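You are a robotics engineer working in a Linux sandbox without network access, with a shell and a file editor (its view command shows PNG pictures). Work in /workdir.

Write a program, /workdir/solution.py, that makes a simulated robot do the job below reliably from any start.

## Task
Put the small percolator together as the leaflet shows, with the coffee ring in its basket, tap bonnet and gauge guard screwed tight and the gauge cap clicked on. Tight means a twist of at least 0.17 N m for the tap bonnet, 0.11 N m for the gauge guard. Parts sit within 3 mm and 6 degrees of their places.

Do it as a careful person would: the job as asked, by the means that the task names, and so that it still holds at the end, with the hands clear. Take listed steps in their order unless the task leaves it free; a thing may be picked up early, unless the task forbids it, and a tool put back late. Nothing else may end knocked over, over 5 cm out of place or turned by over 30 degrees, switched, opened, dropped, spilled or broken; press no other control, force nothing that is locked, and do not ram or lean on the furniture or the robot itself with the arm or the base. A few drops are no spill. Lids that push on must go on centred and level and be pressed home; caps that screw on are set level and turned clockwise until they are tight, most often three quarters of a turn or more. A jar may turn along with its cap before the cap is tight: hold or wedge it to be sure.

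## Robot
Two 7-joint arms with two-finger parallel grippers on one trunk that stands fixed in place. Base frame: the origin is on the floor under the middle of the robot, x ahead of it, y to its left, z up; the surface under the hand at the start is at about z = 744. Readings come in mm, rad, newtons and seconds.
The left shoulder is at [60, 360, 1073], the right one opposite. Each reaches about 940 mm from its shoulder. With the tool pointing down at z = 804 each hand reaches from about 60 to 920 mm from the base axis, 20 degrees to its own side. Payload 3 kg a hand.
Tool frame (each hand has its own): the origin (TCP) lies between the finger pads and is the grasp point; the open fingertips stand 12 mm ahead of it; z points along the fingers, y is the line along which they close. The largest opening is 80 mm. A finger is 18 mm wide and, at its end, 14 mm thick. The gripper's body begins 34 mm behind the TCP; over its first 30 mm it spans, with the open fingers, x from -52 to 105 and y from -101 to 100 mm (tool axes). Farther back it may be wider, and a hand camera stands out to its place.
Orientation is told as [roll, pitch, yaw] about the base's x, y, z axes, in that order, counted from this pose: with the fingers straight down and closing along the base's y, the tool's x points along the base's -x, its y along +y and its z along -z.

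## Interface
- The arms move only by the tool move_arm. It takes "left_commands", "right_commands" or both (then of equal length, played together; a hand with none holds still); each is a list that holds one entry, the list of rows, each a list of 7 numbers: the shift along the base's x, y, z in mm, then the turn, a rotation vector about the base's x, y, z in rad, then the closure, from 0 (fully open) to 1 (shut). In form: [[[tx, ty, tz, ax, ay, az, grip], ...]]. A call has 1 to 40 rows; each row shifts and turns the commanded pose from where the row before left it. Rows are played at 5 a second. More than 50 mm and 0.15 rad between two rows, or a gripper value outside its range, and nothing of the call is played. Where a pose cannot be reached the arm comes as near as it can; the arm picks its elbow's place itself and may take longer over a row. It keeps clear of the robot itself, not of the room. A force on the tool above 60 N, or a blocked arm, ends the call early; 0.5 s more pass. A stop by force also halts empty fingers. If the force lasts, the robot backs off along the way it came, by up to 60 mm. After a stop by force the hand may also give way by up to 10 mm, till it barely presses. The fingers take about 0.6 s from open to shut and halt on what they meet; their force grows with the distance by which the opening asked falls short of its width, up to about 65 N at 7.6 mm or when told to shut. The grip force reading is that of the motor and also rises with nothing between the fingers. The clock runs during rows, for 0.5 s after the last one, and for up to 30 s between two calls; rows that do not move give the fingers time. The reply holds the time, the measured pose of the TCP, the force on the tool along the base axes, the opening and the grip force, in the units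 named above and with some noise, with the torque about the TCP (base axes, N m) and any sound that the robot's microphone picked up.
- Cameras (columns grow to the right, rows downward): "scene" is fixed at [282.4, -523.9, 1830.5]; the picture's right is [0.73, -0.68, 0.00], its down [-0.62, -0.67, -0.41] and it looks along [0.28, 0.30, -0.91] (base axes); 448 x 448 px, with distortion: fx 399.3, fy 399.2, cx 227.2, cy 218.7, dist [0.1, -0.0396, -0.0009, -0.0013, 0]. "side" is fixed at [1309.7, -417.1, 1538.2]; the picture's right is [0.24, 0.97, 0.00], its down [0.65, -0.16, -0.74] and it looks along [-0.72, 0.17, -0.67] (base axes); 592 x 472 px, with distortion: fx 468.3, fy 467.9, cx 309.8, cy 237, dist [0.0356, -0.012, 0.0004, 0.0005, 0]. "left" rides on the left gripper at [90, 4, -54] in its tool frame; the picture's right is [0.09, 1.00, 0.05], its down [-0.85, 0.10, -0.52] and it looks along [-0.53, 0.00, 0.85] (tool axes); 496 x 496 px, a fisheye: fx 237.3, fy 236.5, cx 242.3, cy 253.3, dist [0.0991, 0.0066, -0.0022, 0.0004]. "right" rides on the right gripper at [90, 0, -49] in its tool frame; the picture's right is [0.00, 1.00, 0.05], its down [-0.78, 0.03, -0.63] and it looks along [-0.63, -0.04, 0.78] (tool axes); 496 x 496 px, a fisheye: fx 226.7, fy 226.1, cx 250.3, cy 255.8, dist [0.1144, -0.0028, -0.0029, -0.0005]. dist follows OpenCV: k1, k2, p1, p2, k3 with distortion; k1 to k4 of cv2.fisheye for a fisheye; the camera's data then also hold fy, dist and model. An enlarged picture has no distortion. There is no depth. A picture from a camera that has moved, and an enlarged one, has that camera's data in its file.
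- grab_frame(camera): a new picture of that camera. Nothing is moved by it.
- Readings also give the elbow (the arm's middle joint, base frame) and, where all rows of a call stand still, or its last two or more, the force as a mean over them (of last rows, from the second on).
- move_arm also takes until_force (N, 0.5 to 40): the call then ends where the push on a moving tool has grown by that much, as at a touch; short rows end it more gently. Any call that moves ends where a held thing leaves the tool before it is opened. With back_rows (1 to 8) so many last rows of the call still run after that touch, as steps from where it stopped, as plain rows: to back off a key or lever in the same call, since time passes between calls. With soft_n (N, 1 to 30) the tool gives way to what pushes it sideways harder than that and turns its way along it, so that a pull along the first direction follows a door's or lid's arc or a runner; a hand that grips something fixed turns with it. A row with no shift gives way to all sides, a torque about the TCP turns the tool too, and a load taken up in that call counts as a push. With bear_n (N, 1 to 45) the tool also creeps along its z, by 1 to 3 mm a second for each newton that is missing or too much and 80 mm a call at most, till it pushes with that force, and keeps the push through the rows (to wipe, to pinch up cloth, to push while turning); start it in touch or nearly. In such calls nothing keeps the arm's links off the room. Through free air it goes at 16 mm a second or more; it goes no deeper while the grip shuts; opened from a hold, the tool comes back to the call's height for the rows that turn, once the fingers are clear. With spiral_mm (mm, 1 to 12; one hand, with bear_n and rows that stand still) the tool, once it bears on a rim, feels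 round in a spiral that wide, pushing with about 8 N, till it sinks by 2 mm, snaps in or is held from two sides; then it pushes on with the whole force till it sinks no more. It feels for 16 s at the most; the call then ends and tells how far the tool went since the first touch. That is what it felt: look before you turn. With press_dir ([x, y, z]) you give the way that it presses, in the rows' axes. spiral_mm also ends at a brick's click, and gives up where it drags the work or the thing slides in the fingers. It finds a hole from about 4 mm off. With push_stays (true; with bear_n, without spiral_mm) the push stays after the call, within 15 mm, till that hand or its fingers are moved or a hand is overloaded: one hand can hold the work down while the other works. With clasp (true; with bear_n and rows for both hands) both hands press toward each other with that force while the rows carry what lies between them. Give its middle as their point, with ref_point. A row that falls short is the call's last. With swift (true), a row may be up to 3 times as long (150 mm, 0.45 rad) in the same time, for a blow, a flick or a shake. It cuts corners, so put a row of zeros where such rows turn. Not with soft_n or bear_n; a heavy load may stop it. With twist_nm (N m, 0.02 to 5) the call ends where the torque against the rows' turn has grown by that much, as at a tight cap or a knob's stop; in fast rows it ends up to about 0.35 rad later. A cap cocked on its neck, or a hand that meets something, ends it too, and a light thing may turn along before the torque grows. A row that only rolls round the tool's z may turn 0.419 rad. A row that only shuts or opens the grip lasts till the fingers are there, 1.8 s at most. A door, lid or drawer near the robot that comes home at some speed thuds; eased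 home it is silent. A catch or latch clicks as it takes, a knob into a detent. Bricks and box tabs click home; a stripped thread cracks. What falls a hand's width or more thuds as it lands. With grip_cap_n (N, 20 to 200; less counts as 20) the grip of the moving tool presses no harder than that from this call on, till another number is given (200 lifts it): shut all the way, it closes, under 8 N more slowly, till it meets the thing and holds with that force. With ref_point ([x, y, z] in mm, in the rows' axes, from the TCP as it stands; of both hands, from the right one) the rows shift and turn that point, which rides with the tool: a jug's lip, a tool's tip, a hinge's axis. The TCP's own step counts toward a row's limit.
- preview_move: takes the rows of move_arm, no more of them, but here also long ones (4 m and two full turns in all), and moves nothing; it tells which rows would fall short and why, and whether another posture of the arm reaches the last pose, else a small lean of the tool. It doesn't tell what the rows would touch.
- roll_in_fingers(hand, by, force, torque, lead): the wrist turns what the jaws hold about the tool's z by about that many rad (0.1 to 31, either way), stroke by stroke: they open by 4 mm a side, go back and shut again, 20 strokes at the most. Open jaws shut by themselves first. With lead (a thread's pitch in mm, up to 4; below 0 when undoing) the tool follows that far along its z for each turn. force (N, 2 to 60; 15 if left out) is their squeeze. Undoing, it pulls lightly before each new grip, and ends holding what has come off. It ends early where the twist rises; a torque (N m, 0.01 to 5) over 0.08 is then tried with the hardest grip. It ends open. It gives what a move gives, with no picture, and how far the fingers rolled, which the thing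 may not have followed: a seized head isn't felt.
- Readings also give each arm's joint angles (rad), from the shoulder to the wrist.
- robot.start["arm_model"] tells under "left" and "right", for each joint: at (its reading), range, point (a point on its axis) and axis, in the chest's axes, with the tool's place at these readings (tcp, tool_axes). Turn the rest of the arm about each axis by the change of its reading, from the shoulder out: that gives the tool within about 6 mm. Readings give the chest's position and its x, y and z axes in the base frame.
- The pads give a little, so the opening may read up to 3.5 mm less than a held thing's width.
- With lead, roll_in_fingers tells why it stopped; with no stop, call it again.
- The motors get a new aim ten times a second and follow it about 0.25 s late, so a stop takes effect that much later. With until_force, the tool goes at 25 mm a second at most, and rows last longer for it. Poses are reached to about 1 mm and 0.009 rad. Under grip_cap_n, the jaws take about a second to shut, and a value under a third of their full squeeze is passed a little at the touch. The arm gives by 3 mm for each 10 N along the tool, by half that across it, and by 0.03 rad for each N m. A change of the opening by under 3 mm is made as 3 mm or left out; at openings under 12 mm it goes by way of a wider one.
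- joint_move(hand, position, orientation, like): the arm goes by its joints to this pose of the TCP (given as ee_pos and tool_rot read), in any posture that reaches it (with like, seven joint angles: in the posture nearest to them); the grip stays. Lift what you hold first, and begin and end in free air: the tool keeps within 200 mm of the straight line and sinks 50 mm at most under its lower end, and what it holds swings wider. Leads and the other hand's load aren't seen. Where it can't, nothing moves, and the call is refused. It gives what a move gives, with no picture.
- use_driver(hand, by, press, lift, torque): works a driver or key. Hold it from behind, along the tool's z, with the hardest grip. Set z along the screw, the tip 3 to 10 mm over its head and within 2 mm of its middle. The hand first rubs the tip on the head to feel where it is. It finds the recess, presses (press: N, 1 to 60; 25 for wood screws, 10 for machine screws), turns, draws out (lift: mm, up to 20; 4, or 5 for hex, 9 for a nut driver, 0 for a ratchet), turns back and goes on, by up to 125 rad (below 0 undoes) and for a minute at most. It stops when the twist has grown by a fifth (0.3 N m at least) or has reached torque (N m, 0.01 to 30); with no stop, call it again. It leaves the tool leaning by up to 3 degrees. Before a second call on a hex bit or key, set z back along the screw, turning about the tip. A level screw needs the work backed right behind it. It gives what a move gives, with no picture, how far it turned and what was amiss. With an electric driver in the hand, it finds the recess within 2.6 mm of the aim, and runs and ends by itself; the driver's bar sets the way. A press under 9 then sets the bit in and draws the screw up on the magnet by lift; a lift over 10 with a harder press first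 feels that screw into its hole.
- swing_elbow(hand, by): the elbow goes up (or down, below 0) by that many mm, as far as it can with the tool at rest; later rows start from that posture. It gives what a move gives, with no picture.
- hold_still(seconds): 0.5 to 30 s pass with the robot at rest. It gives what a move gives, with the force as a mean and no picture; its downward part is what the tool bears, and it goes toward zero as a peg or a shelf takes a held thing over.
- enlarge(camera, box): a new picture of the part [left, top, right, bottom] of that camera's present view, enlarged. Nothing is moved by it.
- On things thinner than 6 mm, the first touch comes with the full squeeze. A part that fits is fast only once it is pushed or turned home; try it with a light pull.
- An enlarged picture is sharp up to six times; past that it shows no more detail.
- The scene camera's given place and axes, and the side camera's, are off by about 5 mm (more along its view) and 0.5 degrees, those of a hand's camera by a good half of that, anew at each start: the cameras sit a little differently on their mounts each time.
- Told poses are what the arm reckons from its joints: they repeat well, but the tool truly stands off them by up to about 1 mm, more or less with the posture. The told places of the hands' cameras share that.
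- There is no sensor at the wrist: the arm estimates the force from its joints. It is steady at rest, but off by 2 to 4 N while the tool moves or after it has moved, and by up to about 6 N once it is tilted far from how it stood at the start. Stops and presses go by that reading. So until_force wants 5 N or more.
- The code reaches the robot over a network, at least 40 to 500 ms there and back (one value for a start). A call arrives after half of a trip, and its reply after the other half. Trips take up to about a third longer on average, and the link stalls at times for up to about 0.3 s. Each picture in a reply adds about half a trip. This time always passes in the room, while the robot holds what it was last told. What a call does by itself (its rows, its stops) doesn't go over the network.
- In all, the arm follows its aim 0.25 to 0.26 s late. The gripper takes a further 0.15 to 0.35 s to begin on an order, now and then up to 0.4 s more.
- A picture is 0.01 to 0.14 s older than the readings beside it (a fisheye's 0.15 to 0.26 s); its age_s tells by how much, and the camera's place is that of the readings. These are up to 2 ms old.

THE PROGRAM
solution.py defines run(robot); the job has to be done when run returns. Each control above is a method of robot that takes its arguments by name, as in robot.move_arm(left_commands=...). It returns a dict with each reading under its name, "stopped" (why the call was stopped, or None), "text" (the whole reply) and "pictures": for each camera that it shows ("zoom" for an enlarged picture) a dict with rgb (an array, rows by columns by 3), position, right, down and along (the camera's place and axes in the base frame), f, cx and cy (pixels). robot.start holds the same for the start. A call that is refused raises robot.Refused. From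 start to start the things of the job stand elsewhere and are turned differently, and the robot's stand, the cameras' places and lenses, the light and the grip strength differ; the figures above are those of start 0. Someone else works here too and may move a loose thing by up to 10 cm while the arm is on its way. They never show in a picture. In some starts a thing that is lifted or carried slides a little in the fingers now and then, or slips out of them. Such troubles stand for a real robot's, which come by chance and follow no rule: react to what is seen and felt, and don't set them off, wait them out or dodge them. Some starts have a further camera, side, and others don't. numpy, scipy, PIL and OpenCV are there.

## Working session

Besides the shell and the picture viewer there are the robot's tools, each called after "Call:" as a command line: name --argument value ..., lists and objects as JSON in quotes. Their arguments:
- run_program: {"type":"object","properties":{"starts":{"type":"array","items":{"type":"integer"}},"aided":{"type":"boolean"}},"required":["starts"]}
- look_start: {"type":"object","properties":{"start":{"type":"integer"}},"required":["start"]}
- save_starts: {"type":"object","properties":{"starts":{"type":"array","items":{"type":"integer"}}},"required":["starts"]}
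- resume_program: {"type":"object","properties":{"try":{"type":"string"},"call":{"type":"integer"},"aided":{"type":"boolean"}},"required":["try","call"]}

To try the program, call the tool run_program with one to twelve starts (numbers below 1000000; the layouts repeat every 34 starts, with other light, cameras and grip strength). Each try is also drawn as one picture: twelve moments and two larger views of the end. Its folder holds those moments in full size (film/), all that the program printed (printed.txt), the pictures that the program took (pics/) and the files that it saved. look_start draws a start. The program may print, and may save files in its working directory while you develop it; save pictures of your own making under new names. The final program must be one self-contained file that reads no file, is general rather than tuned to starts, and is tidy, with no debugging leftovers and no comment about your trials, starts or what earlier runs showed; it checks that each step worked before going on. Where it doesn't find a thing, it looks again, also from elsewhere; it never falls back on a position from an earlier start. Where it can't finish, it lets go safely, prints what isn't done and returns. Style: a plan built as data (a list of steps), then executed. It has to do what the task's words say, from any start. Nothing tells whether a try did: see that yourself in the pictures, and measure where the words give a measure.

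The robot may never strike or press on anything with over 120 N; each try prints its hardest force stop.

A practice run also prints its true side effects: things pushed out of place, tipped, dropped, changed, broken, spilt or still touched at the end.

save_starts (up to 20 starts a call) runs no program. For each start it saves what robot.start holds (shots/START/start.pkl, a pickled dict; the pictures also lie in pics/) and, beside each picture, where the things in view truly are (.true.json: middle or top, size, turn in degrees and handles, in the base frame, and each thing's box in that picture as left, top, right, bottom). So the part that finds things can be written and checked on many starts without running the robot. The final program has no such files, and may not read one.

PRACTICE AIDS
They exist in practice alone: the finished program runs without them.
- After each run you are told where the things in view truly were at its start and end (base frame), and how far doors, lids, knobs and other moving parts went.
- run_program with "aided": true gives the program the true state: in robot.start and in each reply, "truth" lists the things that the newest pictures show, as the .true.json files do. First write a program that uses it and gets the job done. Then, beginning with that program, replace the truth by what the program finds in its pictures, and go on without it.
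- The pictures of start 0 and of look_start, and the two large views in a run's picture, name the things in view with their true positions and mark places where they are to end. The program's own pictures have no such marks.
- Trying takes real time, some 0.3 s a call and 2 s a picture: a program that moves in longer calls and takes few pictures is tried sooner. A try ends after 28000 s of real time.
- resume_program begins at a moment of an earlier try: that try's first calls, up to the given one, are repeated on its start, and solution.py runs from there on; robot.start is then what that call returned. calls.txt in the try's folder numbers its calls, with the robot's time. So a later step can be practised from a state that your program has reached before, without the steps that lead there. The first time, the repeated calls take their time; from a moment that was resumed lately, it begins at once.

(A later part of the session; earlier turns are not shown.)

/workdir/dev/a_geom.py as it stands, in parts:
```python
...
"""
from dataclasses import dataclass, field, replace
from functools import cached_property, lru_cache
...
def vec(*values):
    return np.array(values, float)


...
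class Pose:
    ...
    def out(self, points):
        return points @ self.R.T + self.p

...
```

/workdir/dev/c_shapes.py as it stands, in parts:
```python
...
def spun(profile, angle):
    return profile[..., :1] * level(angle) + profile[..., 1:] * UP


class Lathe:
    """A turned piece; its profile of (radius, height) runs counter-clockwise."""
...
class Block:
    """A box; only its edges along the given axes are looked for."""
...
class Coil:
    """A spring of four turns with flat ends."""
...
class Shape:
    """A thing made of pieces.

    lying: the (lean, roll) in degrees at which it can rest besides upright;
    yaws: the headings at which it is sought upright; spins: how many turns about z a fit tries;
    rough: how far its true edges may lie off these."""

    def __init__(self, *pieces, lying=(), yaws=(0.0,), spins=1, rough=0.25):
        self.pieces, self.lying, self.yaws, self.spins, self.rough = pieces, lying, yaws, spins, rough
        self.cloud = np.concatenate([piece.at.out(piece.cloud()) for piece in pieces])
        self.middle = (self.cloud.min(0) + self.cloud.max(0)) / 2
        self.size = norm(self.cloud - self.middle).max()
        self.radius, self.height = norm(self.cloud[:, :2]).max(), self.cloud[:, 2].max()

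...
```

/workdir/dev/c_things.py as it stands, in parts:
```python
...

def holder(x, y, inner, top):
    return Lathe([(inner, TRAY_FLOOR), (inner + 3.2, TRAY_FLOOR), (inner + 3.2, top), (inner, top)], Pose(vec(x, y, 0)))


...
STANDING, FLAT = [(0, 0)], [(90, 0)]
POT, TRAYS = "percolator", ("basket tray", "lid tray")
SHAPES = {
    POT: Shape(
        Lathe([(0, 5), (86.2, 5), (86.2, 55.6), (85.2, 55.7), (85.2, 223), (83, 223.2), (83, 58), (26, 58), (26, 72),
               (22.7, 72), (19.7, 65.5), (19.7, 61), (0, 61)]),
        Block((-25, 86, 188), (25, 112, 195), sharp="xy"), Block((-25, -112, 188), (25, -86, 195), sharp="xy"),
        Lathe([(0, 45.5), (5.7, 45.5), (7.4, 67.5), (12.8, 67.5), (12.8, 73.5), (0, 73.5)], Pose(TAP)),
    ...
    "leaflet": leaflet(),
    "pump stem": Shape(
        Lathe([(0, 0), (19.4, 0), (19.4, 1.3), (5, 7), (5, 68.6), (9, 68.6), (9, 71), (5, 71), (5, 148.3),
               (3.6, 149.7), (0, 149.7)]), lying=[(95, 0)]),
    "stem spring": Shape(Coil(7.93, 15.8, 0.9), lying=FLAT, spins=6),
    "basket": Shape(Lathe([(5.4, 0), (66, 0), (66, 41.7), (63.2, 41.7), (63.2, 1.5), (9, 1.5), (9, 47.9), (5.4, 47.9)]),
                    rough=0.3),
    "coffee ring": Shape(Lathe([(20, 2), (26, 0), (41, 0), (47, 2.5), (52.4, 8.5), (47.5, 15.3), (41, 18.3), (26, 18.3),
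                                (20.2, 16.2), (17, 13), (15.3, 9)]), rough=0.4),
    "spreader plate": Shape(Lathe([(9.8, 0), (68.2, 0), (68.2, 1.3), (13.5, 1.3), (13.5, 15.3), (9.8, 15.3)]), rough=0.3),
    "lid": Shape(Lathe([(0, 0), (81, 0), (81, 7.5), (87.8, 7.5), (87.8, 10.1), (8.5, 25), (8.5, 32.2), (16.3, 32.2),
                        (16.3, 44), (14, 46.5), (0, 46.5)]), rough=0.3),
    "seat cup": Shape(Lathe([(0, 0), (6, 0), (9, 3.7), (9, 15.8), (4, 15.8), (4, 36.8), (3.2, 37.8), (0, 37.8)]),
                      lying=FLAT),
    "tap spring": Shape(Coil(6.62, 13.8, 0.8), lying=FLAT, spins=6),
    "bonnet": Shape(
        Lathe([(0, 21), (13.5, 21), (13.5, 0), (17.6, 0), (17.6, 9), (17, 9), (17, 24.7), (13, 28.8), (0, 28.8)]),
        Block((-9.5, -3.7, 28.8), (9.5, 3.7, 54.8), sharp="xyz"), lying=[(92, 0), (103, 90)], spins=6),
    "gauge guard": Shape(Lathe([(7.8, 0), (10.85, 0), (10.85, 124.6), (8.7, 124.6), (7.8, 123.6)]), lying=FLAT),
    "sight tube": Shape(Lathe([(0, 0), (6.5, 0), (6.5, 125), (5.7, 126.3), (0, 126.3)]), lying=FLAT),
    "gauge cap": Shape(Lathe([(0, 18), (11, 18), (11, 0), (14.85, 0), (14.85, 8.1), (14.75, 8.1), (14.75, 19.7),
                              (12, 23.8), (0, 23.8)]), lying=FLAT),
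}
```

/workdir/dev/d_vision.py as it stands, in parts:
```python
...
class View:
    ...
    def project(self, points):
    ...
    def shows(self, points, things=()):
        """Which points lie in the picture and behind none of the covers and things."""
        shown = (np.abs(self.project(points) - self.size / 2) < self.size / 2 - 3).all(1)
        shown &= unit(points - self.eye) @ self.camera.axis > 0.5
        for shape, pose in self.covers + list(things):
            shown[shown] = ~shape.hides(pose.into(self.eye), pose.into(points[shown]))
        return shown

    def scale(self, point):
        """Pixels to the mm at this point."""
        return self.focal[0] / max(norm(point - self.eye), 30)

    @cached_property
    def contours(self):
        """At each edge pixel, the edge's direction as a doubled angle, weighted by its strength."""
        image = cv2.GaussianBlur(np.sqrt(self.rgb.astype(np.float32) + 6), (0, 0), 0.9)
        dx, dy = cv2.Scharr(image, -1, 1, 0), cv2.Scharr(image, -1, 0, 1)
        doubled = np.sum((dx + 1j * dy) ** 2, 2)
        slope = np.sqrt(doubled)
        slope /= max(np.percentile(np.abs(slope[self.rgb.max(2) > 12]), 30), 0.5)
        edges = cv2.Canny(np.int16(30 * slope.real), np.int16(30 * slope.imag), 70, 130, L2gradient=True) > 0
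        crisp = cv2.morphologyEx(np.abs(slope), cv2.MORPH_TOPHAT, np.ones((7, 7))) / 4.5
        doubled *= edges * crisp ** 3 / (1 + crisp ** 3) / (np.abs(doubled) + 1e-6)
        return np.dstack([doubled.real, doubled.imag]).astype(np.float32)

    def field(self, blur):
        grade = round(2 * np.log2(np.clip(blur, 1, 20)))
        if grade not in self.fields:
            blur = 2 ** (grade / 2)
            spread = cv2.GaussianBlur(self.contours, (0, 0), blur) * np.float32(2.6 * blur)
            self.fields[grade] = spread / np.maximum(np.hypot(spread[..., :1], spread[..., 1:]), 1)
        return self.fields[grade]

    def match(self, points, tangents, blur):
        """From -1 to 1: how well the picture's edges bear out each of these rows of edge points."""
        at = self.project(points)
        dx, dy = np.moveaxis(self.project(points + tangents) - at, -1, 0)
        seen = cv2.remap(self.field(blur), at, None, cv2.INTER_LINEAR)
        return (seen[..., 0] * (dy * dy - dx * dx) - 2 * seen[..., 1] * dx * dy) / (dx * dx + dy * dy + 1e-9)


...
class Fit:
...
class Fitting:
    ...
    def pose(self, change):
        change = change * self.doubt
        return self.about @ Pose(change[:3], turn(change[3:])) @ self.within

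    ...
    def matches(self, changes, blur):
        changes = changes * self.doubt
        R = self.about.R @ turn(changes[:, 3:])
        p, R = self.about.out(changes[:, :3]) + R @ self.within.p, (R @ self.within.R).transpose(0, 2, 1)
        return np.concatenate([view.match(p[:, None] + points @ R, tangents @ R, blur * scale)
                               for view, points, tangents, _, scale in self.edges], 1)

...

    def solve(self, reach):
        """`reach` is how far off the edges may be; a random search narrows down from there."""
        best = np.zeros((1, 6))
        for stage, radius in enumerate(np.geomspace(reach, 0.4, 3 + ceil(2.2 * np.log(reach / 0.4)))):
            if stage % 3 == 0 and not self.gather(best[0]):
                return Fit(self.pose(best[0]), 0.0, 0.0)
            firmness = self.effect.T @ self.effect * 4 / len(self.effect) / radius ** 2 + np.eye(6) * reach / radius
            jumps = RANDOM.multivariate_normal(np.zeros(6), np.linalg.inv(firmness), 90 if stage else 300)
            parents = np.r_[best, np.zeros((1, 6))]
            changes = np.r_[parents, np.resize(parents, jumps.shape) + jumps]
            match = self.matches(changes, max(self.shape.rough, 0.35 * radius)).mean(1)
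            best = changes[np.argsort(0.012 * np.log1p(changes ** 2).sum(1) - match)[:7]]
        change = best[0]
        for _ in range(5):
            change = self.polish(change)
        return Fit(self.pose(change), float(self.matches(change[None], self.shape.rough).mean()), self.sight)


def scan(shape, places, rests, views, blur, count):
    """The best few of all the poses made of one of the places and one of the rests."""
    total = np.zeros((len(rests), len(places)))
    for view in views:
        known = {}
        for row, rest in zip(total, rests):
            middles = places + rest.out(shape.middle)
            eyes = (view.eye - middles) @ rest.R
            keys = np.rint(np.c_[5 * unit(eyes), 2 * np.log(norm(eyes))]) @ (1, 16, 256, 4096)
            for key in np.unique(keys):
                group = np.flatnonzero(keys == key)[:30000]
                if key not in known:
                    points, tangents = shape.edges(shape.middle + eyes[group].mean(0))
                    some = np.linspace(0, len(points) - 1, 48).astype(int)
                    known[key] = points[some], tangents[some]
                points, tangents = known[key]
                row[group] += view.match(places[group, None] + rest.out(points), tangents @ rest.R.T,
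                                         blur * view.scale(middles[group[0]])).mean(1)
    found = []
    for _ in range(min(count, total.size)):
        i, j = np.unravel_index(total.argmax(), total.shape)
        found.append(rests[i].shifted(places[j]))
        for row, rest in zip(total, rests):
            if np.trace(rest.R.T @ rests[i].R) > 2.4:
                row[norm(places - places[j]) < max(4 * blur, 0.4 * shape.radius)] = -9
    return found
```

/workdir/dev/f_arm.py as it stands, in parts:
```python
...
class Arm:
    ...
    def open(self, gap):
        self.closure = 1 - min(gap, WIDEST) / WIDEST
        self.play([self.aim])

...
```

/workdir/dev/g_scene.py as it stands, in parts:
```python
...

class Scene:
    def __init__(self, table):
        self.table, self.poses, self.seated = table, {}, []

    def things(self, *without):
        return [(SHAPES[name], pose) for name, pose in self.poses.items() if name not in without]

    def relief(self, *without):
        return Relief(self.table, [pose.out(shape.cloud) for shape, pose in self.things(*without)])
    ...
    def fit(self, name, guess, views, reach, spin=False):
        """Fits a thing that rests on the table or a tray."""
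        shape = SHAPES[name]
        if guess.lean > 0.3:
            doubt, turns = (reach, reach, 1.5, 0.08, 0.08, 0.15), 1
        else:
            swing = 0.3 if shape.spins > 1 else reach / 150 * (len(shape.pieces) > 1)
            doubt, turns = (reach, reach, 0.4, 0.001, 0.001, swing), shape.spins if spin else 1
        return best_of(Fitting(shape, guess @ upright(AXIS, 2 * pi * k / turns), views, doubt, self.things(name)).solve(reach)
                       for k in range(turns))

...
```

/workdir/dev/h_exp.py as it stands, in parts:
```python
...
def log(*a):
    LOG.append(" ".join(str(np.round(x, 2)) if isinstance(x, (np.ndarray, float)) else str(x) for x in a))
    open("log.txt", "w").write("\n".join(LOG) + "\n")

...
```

```bash
cd /workdir && export OMP_NUM_THREADS=1 OPENBLAS_NUM_THREADS=1 && python - <<'E'
s=open('dev/c_shapes.py').read()
s=s.replace("*pieces, lying=()","*pieces, spots=(), lying=()").replace("self.pieces, self.lying, self.yaws, self.spins, self.rough = pieces, lying, yaws, spins, rough","self.pieces, self.spots, self.lying = pieces, spots, lying\n        self.yaws, self.spins, self.rough = yaws, spins, rough")
s=s.replace("    lying: the (lean","    spots: pairs of a colour and points that show it;\n    lying: the (lean")
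open('dev/c_shapes.py','w').write(s)
s=open('dev/c_things.py').read()
a=s.index('    "pump stem": Shape(')
s=s[:a]+'''    "pump stem": Shape(
        Lathe([(0, 0), (19.4, 0), (19.4, 1.3), (5, 7), (5, 68.6), (9, 68.6), (9, 71), (5, 71), (5, 148.3),
               (3.6, 149.7), (0, 149.7)]), lying=[(95, 0)]),
    "stem spring": spring(7.93, 15.8, 0.9, "grey"),
    "basket": Shape(
        Lathe([(5.4, 0), (66, 0), (66, 41.7), (63.2, 41.7), (63.2, 1.5), (9, 1.5), (9, 47.9), (5.4, 47.9)]), rough=0.3),
    "coffee ring": Shape(
        Lathe([(20, 2), (26, 0), (41, 0), (47, 2.5), (52.4, 8.5), (47.5, 15.3), (41, 18.3), (26, 18.3),
               (20.2, 16.2), (17, 13), (15.3, 9)]), rough=0.4),
    "spreader plate": Shape(
        Lathe([(9.8, 0), (68.2, 0), (68.2, 1.3), (13.5, 1.3), (13.5, 15.3), (9.8, 15.3)]), rough=0.3),
    "lid": Shape(
        Lathe([(0, 0), (81, 0), (81, 7.5), (87.8, 7.5), (87.8, 10.1), (8.5, 25), (8.5, 32.2), (16.3, 32.2),
               (16.3, 44), (14, 46.5), (0, 46.5)]), rough=0.3),
    "seat cup": Shape(
        Lathe([(0, 0), (6, 0), (9, 3.7), (9, 15.8), (4, 15.8), (4, 36.8), (3.2, 37.8), (0, 37.8)]),
        spots=[("red", circle(7, 12))], lying=FLAT),
    "tap spring": spring(6.62, 13.8, 0.8, "gold"),
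    "bonnet": Shape(
        Lathe([(0, 21), (13.5, 21), (13.5, 0), (17.6, 0), (17.6, 9), (17, 9), (17, 24.7), (13, 28.8), (0, 28.8)]),
        Block((-9.5, -3.7, 28.8), (9.5, 3.7, 54.8), sharp="xyz"),
        spots=[("red", circle(2, 47)), ("black", circle(13, 13))], lying=[(92, 0), (103, 90)], spins=5),
    "gauge guard": Shape(
        Lathe([(7.8, 0), (10.85, 0), (10.85, 124.6), (8.7, 124.6), (7.8, 123.6)]),
        spots=[("black", circle(8, 113))], lying=FLAT),
    "sight tube": Shape(
        Lathe([(0, 0), (6.5, 0), (6.5, 125.3), (5.7, 126.6), (0, 126.6)]), spots=[("grey", circle(3, 123))], lying=FLAT),
    "gauge cap": Shape(
        Lathe([(0, 18), (11, 18), (11, 0), (14.85, 0), (14.85, 8.1), (14.75, 8.1), (14.75, 19.7), (12, 23.8), (0, 23.8)]),
        spots=[("grey", circle(7, 22))], lying=FLAT),
}


'''
s=s.replace('''def holder(''','''def circle(radius, height):
    return spun(vec(radius, height), np.arange(8) * pi / 4)


def spring(radius, height, wire, colour):
    coil = Coil(radius, height, wire)
    return Shape(coil, spots=[(colour, coil.core[48::3])], lying=FLAT, spins=6)


def holder(''')
open('dev/c_things.py','w').write(s)
s=open('dev/d_vision.py').read()
s=s.replace('''    @cached_property
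    def contours(''','''    @cached_property
    def colours(self):
        """For each colour a map, from 0 to 1, of where it shows."""
        r, g, b = np.log(np.moveaxis(self.rgb, 2, 0) + np.float32(8))
        yellow, bright = (r + g) / 2 - b, self.rgb.max(2) / np.float32(np.percentile(self.rgb.max(2), 80) + 1)
        margins = {"blue": [b - r - 0.15], "red": [r - g - 0.42], "gold": [yellow - 0.28, 0.55 - r + g],
                   "black": [0.55 - bright, yellow + 0.25], "grey": [0.25 - np.abs(yellow - 0.03), bright - 0.35]}
        return {colour: (0.5 + 5 * np.min(margin, 0)).clip(0, 1) for colour, margin in margins.items()}

    @cached_property
    def blues(self):
        """This view with nothing in it but where it is blue."""
        view = copy(self)
        view.rgb, view.fields = np.dstack([60 + 120 * self.colours["blue"]] * 3), {}
        vars(view).pop("contours", None)
        return view

    def colour(self, colour, points):
        return cv2.remap(self.colours[colour], self.project(points), None, cv2.INTER_LINEAR)

    @cached_property
    def contours(''')
s=s.replace('''        return Fit(self.pose(change), float(self.matches(change[None], self.shape.rough).mean()), self.sight)
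''','''        match = self.matches(change[None], self.shape.rough).mean() * self.coloured(self.pose(change))
        return Fit(self.pose(change), float(match), self.sight)
''').replace('''    def solve(self, reach):''','''    def coloured(self, pose):
        """1 if enough of the shape's spots show their colours, less if not."""
        shares = [1.0]
        for colour, points in self.shape.spots:
            points = pose.out(points)
            seen = np.concatenate([view.colour(colour, points[None])[0][view.shows(points, self.things)]
                                   for view in self.views])
            shares += [seen.mean() / 0.5] if len(seen) > 3 else []
        return min(shares)

    def solve(self, reach):''')
s=s.replace('''                                         blur * view.scale(middles[group[0]])).mean(1)
''','''                                         blur * view.scale(middles[group[0]])).mean(1)
                for colour, spots in shape.spots:
                    row[group] += view.colour(colour, places[group, None] + rest.out(spots)).mean(1).clip(0, 0.6)
''')
open('dev/d_vision.py','w').write(s)
s=open('dev/g_scene.py').read()
s=s.replace('''        shape = SHAPES[name]
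        if guess''','''        shape, views = SHAPES[name], suited(name, views)
        if guess''').replace('''        shape = SHAPES[name]
        step''','''        shape, views = SHAPES[name], suited(name, views)
        step''').replace('''class Scene:''','''def suited(name, views):
    return [view.blues for view in views] if name in TRAYS else views


class Scene:''')
open('dev/g_scene.py','w').write(s)
E
sed -i 's/^from dataclasses/from copy import copy\nfrom dataclasses/' dev/a_geom.py
(python t19.py 1 > v/o1.txt 2>&1 &); python t19.py 0 > v/o0.txt; sleep 5; cat v/o0.txt v/o1.txt | sed 's/| lilid.*| situb/| situb/; s/| corin[^|]*//; s/| leaf[^|]*//'
```

```text
0 bas 0.36/0.23 420.0 | lid 0.38/0.23 3.5 | 4.5s | situb #0 0.87/0.36 | gagua #0 0.57/0.21 | bobon #NONE 0.00/0.00 | secup #NONE 0.00/0.00 | gacap #0 0.56/0.25 | stspr #NONE 0.00/0.15 | taspr #NONE 0.00/0.12 2.5s
4 bas 0.16/0.14 5.2 | lid 0.27/0.14 2.7 | 4.6s | situb #0 0.89/0.12 | gagua #0 0.57/0.34 | bobon #0 0.38/0.00 | secup #0 0.44/0.00 | gacap #0 0.50/0.08 | stspr #0 0.57/0.49 | taspr #0 0.22/0.07 5.1s
12 bas 0.24/0.15 3.7 | lid 0.28/0.15 ? | 4.5s | situb #0 0.88/0.18 | gagua #0 0.52/0.34 | bobon #0 0.42/0.10 | secup #0 0.67/0.00 | gacap #0 0.58/0.09 | stspr #0 0.66/0.16 | taspr #0 0.63/0.21 5.6s
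14 bas 0.23/0.20 3.5 | lid 0.21/0.20 3.5 | 4.4s | situb #0 0.89/0.33 | gagua #0 0.52/0.31 | bobon #0 0.33/0.27 | secup #0 0.59/0.00 | gacap #0 0.67/0.31 | stspr #3 0.12/0.51 | taspr #0 0.47/0.11 5.6s
21 bas 0.21/0.31 5.1 | lid 0.40/0.31 223.1 | 4.4s | situb #NONE 0.00/0.32 | gagua #NONE 0.00/0.58 | bobon #0 0.54/0.00 | secup #0 0.48/0.04 | gacap #0 0.65/0.39 | stspr #0 0.56/0.30 | taspr #0 0.36/0.17 2.8s
29 bas 0.22/0.16 4.3 | lid 0.21/0.16 2.3 | 4.9s | situb #0 0.88/0.21 | gagua #1 0.58/0.39 | bobon #0 0.30/0.11 | secup #0 0.64/0.00 | gacap #0 0.62/0.23 | stspr #0 0.57/0.49 | taspr #0 0.16/0.11 6.6s
1 bas 0.23/0.21 4.2 | lid 0.31/0.21 3.3 | 4.4s | situb #0 0.80/0.35 | gagua #0 0.62/0.35 | bobon #0 0.52/0.28 | secup #0 0.73/0.03 | gacap #0 0.70/0.31 | stspr #0 0.68/0.34 | taspr #0 0.42/0.17 2.6s
9 bas 0.20/0.12 5.6 | lid 0.29/0.12 3.7 | 4.4s | situb #0 0.83/0.31 | gagua #0 0.56/0.35 | bobon #0 0.49/0.18 | secup #0 0.52/0.00 | gacap #0 0.53/0.20 | stspr #0 0.51/0.33 | taspr #0 0.61/0.16 5.2s
13 bas 0.32/0.19 2.6 | lid 0.32/0.19 ? | 4.4s | situb #0 0.88/0.30 | gagua #0 0.57/0.15 | bobon #NONE 0.00/0.41 | secup #0 0.37/0.00 | gacap #0 0.60/0.24 | stspr #0 0.47/0.39 | taspr #0 0.48/0.07 5.2s
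16 bas 0.24/0.20 3.8 | lid 0.28/0.20 3.8 | 4.3s | situb #0 0.84/0.40 | gagua #0 0.56/0.34 | bobon #0 0.33/0.05 | secup #0 0.68/0.04 | gacap #0 0.50/0.19 | stspr #0 0.66/0.47 | taspr #NONE 0.00/0.07 5.4s
27 bas 0.27/0.18 2.7 | lid 0.32/0.18 3.7 | 4.5s | situb #0 0.81/0.37 | gagua #0 0.66/0.27 | bobon #0 0.62/0.00 | secup #0 0.69/0.05 | gacap #0 0.66/0.19 | stspr #0 0.54/0.22 | taspr #0 0.46/0.13 2.5s
31 bas 0.23/0.17 3.7 | lid 0.23/0.17 3.9 | 4.6s | situb #0 0.88/0.37 | gagua #0 0.68/0.25 | bobon #0 0.57/0.03 | secup #0 0.32/0.01 | gacap #0 0.65/0.18 | stspr #0 0.55/0.56 | taspr #0 0.55/0.10 2.8s
```

```bash
cd /workdir && ls . dev && wc -l dev/*.py && cat dev/a_geom.py dev/b_kin.py
```

```text
.:
cal1.pkl
cal1.py
cal2.pkl
cal2.py
dev
dims.py
lib.py
mk.sh
mont.py
pics
rect.py
runs
shots
solution.py
start0
t1.py
t10.py
t11.py
t12.py
t13.py
t14.py
t15.py
t16.py
t17.py
t18.py
t19.py
t2.py
t20.py
t3.py
t4.py
t5.py
t6.py
t7.py
t8.py
t9.py
tr.py
v

dev:
a_geom.py
b_kin.py
base0.py
c_shapes.py
c_shapes_old.py
c_things.py
d_hand.py
d_vision.py
e1.py
e2.py
e3.py
e4.py
e5.py
e_plan.py
f_arm.py
g_exp.py
g_scene.py
h_exp.py
x1.py
x2.py
  116 dev/a_geom.py
   74 dev/b_kin.py
   46 dev/base0.py
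  158 dev/c_shapes.py
   58 dev/c_shapes_old.py
   85 dev/c_things.py
   27 dev/d_hand.py
  215 dev/d_vision.py
   16 dev/e1.py
   51 dev/e2.py
   17 dev/e3.py
   13 dev/e4.py
   26 dev/e5.py
  125 dev/e_plan.py
   88 dev/f_arm.py
   98 dev/g_exp.py
   63 dev/g_scene.py
  117 dev/h_exp.py
   25 dev/x1.py
   40 dev/x2.py
 1458 total
"""Puts the small percolator together as its leaflet shows.

Lengths are in mm and angles in rad. A part's frame has its origin in the middle of its
foot and its z along its axis; the pot's x points at the tap.
"""
from copy import copy
from dataclasses import dataclass, field, replace
from functools import cached_property, lru_cache
from math import atan2, ceil, cos, pi, radians as rad, sin

import cv2
import numpy as np
from scipy.optimize import least_squares
from scipy.spatial.transform import Rotation


class Trouble(Exception):
    """Something did not work; the text says what."""


# ---------------------------------------------------------------- geometry

UP = np.array([0.0, 0.0, 1.0])
TOOL_DOWN = np.diag([-1.0, 1.0, -1.0])


def vec(*values):
    return np.array(values, float)


def norm(v):
    return np.sqrt(np.sum(np.square(v), axis=-1))


def unit(v):
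    return v / (norm(v)[..., None] + 1e-12)


def wrap(angle):
    return (angle + pi) % (2 * pi) - pi


def heading(v):
    return np.arctan2(v[..., 1], v[..., 0])


def level(angle):
    """The level unit vector with this heading."""
    return np.stack([np.cos(angle), np.sin(angle), np.zeros_like(angle, float)], -1)


def turn(rotvec):
    rotvec = np.asarray(rotvec, float)
    return Rotation.from_rotvec(rotvec.reshape(-1, 3)).as_matrix().reshape(rotvec.shape + (3,))


def rotvec(matrix):
    return Rotation.from_matrix(matrix).as_rotvec()


def apply(matrix, v):
    return np.einsum("...ij,...j->...i", matrix, v)


def attitude(yaw, tilt=0.0):
    """Tool axes with level jaws; a positive tilt leans the hand to its camera's side."""
    return turn(np.multiply.outer(yaw, UP)) @ turn(np.multiply.outer(tilt, vec(0, -1, 0))) @ TOOL_DOWN


def lattice(*axes):
    return np.stack(np.meshgrid(*axes, indexing="ij"), -1).reshape(-1, len(axes))


def span(low, high, step):
    return np.linspace(low, high, ceil(abs(high - low) / step) + 1)


def box_points(low, high, step):
    """Points on the faces of a box."""
    points = lattice(*[span(a, b, step) for a, b in zip(low, high)])
    return points[(np.isclose(points, low) | np.isclose(points, high)).any(1)]


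@dataclass(frozen=True)
class Pose:
    p: np.ndarray
    R: np.ndarray = field(default_factory=lambda: np.eye(3))

    def __matmul__(self, other):
        return Pose(self.p + self.R @ other.p, self.R @ other.R)

    def inverse(self):
        return Pose(-self.p @ self.R, self.R.T)

    def out(self, points):
        return points @ self.R.T + self.p

    def into(self, points):
        return (points - self.p) @ self.R

    def shifted(self, shift):
        return Pose(self.p + shift, self.R)

    @property
    def axis(self):
        return self.R[:, 2]

    @property
    def lean(self):
        return float(np.arccos(np.clip(self.R[2, 2], -1, 1)))


def upright(p, yaw=0.0):
    return Pose(np.asarray(p, float), turn(yaw * UP))


# ---------------------------------------------------------------- kinematics

class Chain:
    """One arm's joints; all methods work on many postures at once."""

    def __init__(self, start, side):
        model, axes = start["arm_model"][side], np.array(start["chest axes"])
        chest = Pose(np.array(start["chest position"]), axes.T)
        self.at = np.array(model["at"])
        self.low, self.high = np.array(model["range"]).T
        self.points = chest.out(np.array(model["point"]))
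        self.axes = unit(np.array(model["axis"]) @ axes)
        tool_axes = Rotation.from_matrix(np.array(model["tool_axes"]).T).as_matrix()
        self.tool = chest @ Pose(np.array(model["tcp"]), tool_axes)
        self.shoulder = self.points[0]
        self.sense = np.sign(self.axes[0, 2])

    def forward(self, q):
        """The tool's place and axes, and each joint's point and axis."""
        R, shift = np.tile(np.eye(3), (len(q), 1, 1)), np.zeros((len(q), 3))
        points, axes = [], []
        for point, axis, angle in zip(self.points, self.axes, (q - self.at).T):
            points.append(R @ point + shift)
            axes.append(R @ axis)
            K = np.cross(np.eye(3), axis)
            R = R @ (np.eye(3) + np.multiply.outer(np.sin(angle), K)
                     + np.multiply.outer(1 - np.cos(angle), K @ K))
            shift = points[-1] - R @ point
        return R @ self.tool.p + shift, R @ self.tool.R, np.stack(points, 1), np.stack(axes, 1)

    def solve(self, p, R, q, rounds, straighten=0.0):
        """Postures for the poses, by least steps from q, and by how many mm each misses."""
        for _ in range(rounds):
            at, axes_now, points, axes = self.forward(q)
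            error = np.c_[(p - at) / 300, rotvec(R @ axes_now.transpose(0, 2, 1))]
            miss = 300 * norm(error)
            error *= np.minimum(1, 120 / (miss + 1e-9))[:, None]
            Jt = np.concatenate([np.cross(axes, at[:, None] - points) / 300, axes], 2)
            J = Jt.transpose(0, 2, 1)
            pull = -straighten * q * (np.arange(7) == 2)
            step = np.linalg.solve(J @ Jt + 2e-3 * np.eye(6), (error - apply(J, pull))[..., None])
            q = np.clip(q + pull + (Jt @ step)[..., 0], self.low, self.high)
        return q, miss

    def unwrap(self, p, yaw):
        """The yaw among its equals that the last joint can take at p."""
        middle = heading(p - self.shoulder) - self.sense * (self.low[6] + self.high[6]) / 2
        return middle + wrap(yaw - middle)

    def posture(self, p, yaw, tilt):
        """Postures with the elbow up for these poses, and the least room left to a limit."""
        bearing = heading(p - self.shoulder)
        q = np.tile(vec(0, 0.4, 0, 1.9, 0, 0.9, 0), (len(p), 1))
        q[:, 0], q[:, 6] = self.sense * bearing, self.sense * (bearing - self.unwrap(p, yaw))
        q, miss = self.solve(p, attitude(yaw, tilt), q, 22, straighten=0.5)
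        return q, np.where(miss < 2, self.slack(q), -1.0)

    def slack(self, q):
        stretched = q[:, 3] - 0.6
        return np.minimum(np.minimum(q - self.low, self.high - q).min(1), stretched)

    def underside(self, q):
        """Points under the wrist, the forearm and the elbow."""
        _, _, points, axes = self.forward(q)
        wrist, across = points[:, 5], axes[:, 5]
        back = axes[:, 4] * np.sign(np.sum(axes[:, 4] * (points[:, 3] - wrist), 1))[:, None]
        balls = [(wrist + along * back + aside * across, radius) for along, aside, radius in (
            (0, 0, 55), (0, 75, 52), (0, -75, 52), (75, 80, 38), (75, -80, 38), (140, 60, 40),
            (140, -60, 40), (220, 0, 60), (300, 0, 62), (380, 0, 62))]
        balls.append((points[:, 3], 70))
        rim = np.r_[[-UP], 0.8 * level(np.arange(6) * pi / 3) - 0.6 * UP]
        return np.concatenate([centre[:, None] + radius * rim for centre, radius in balls], 1)
```

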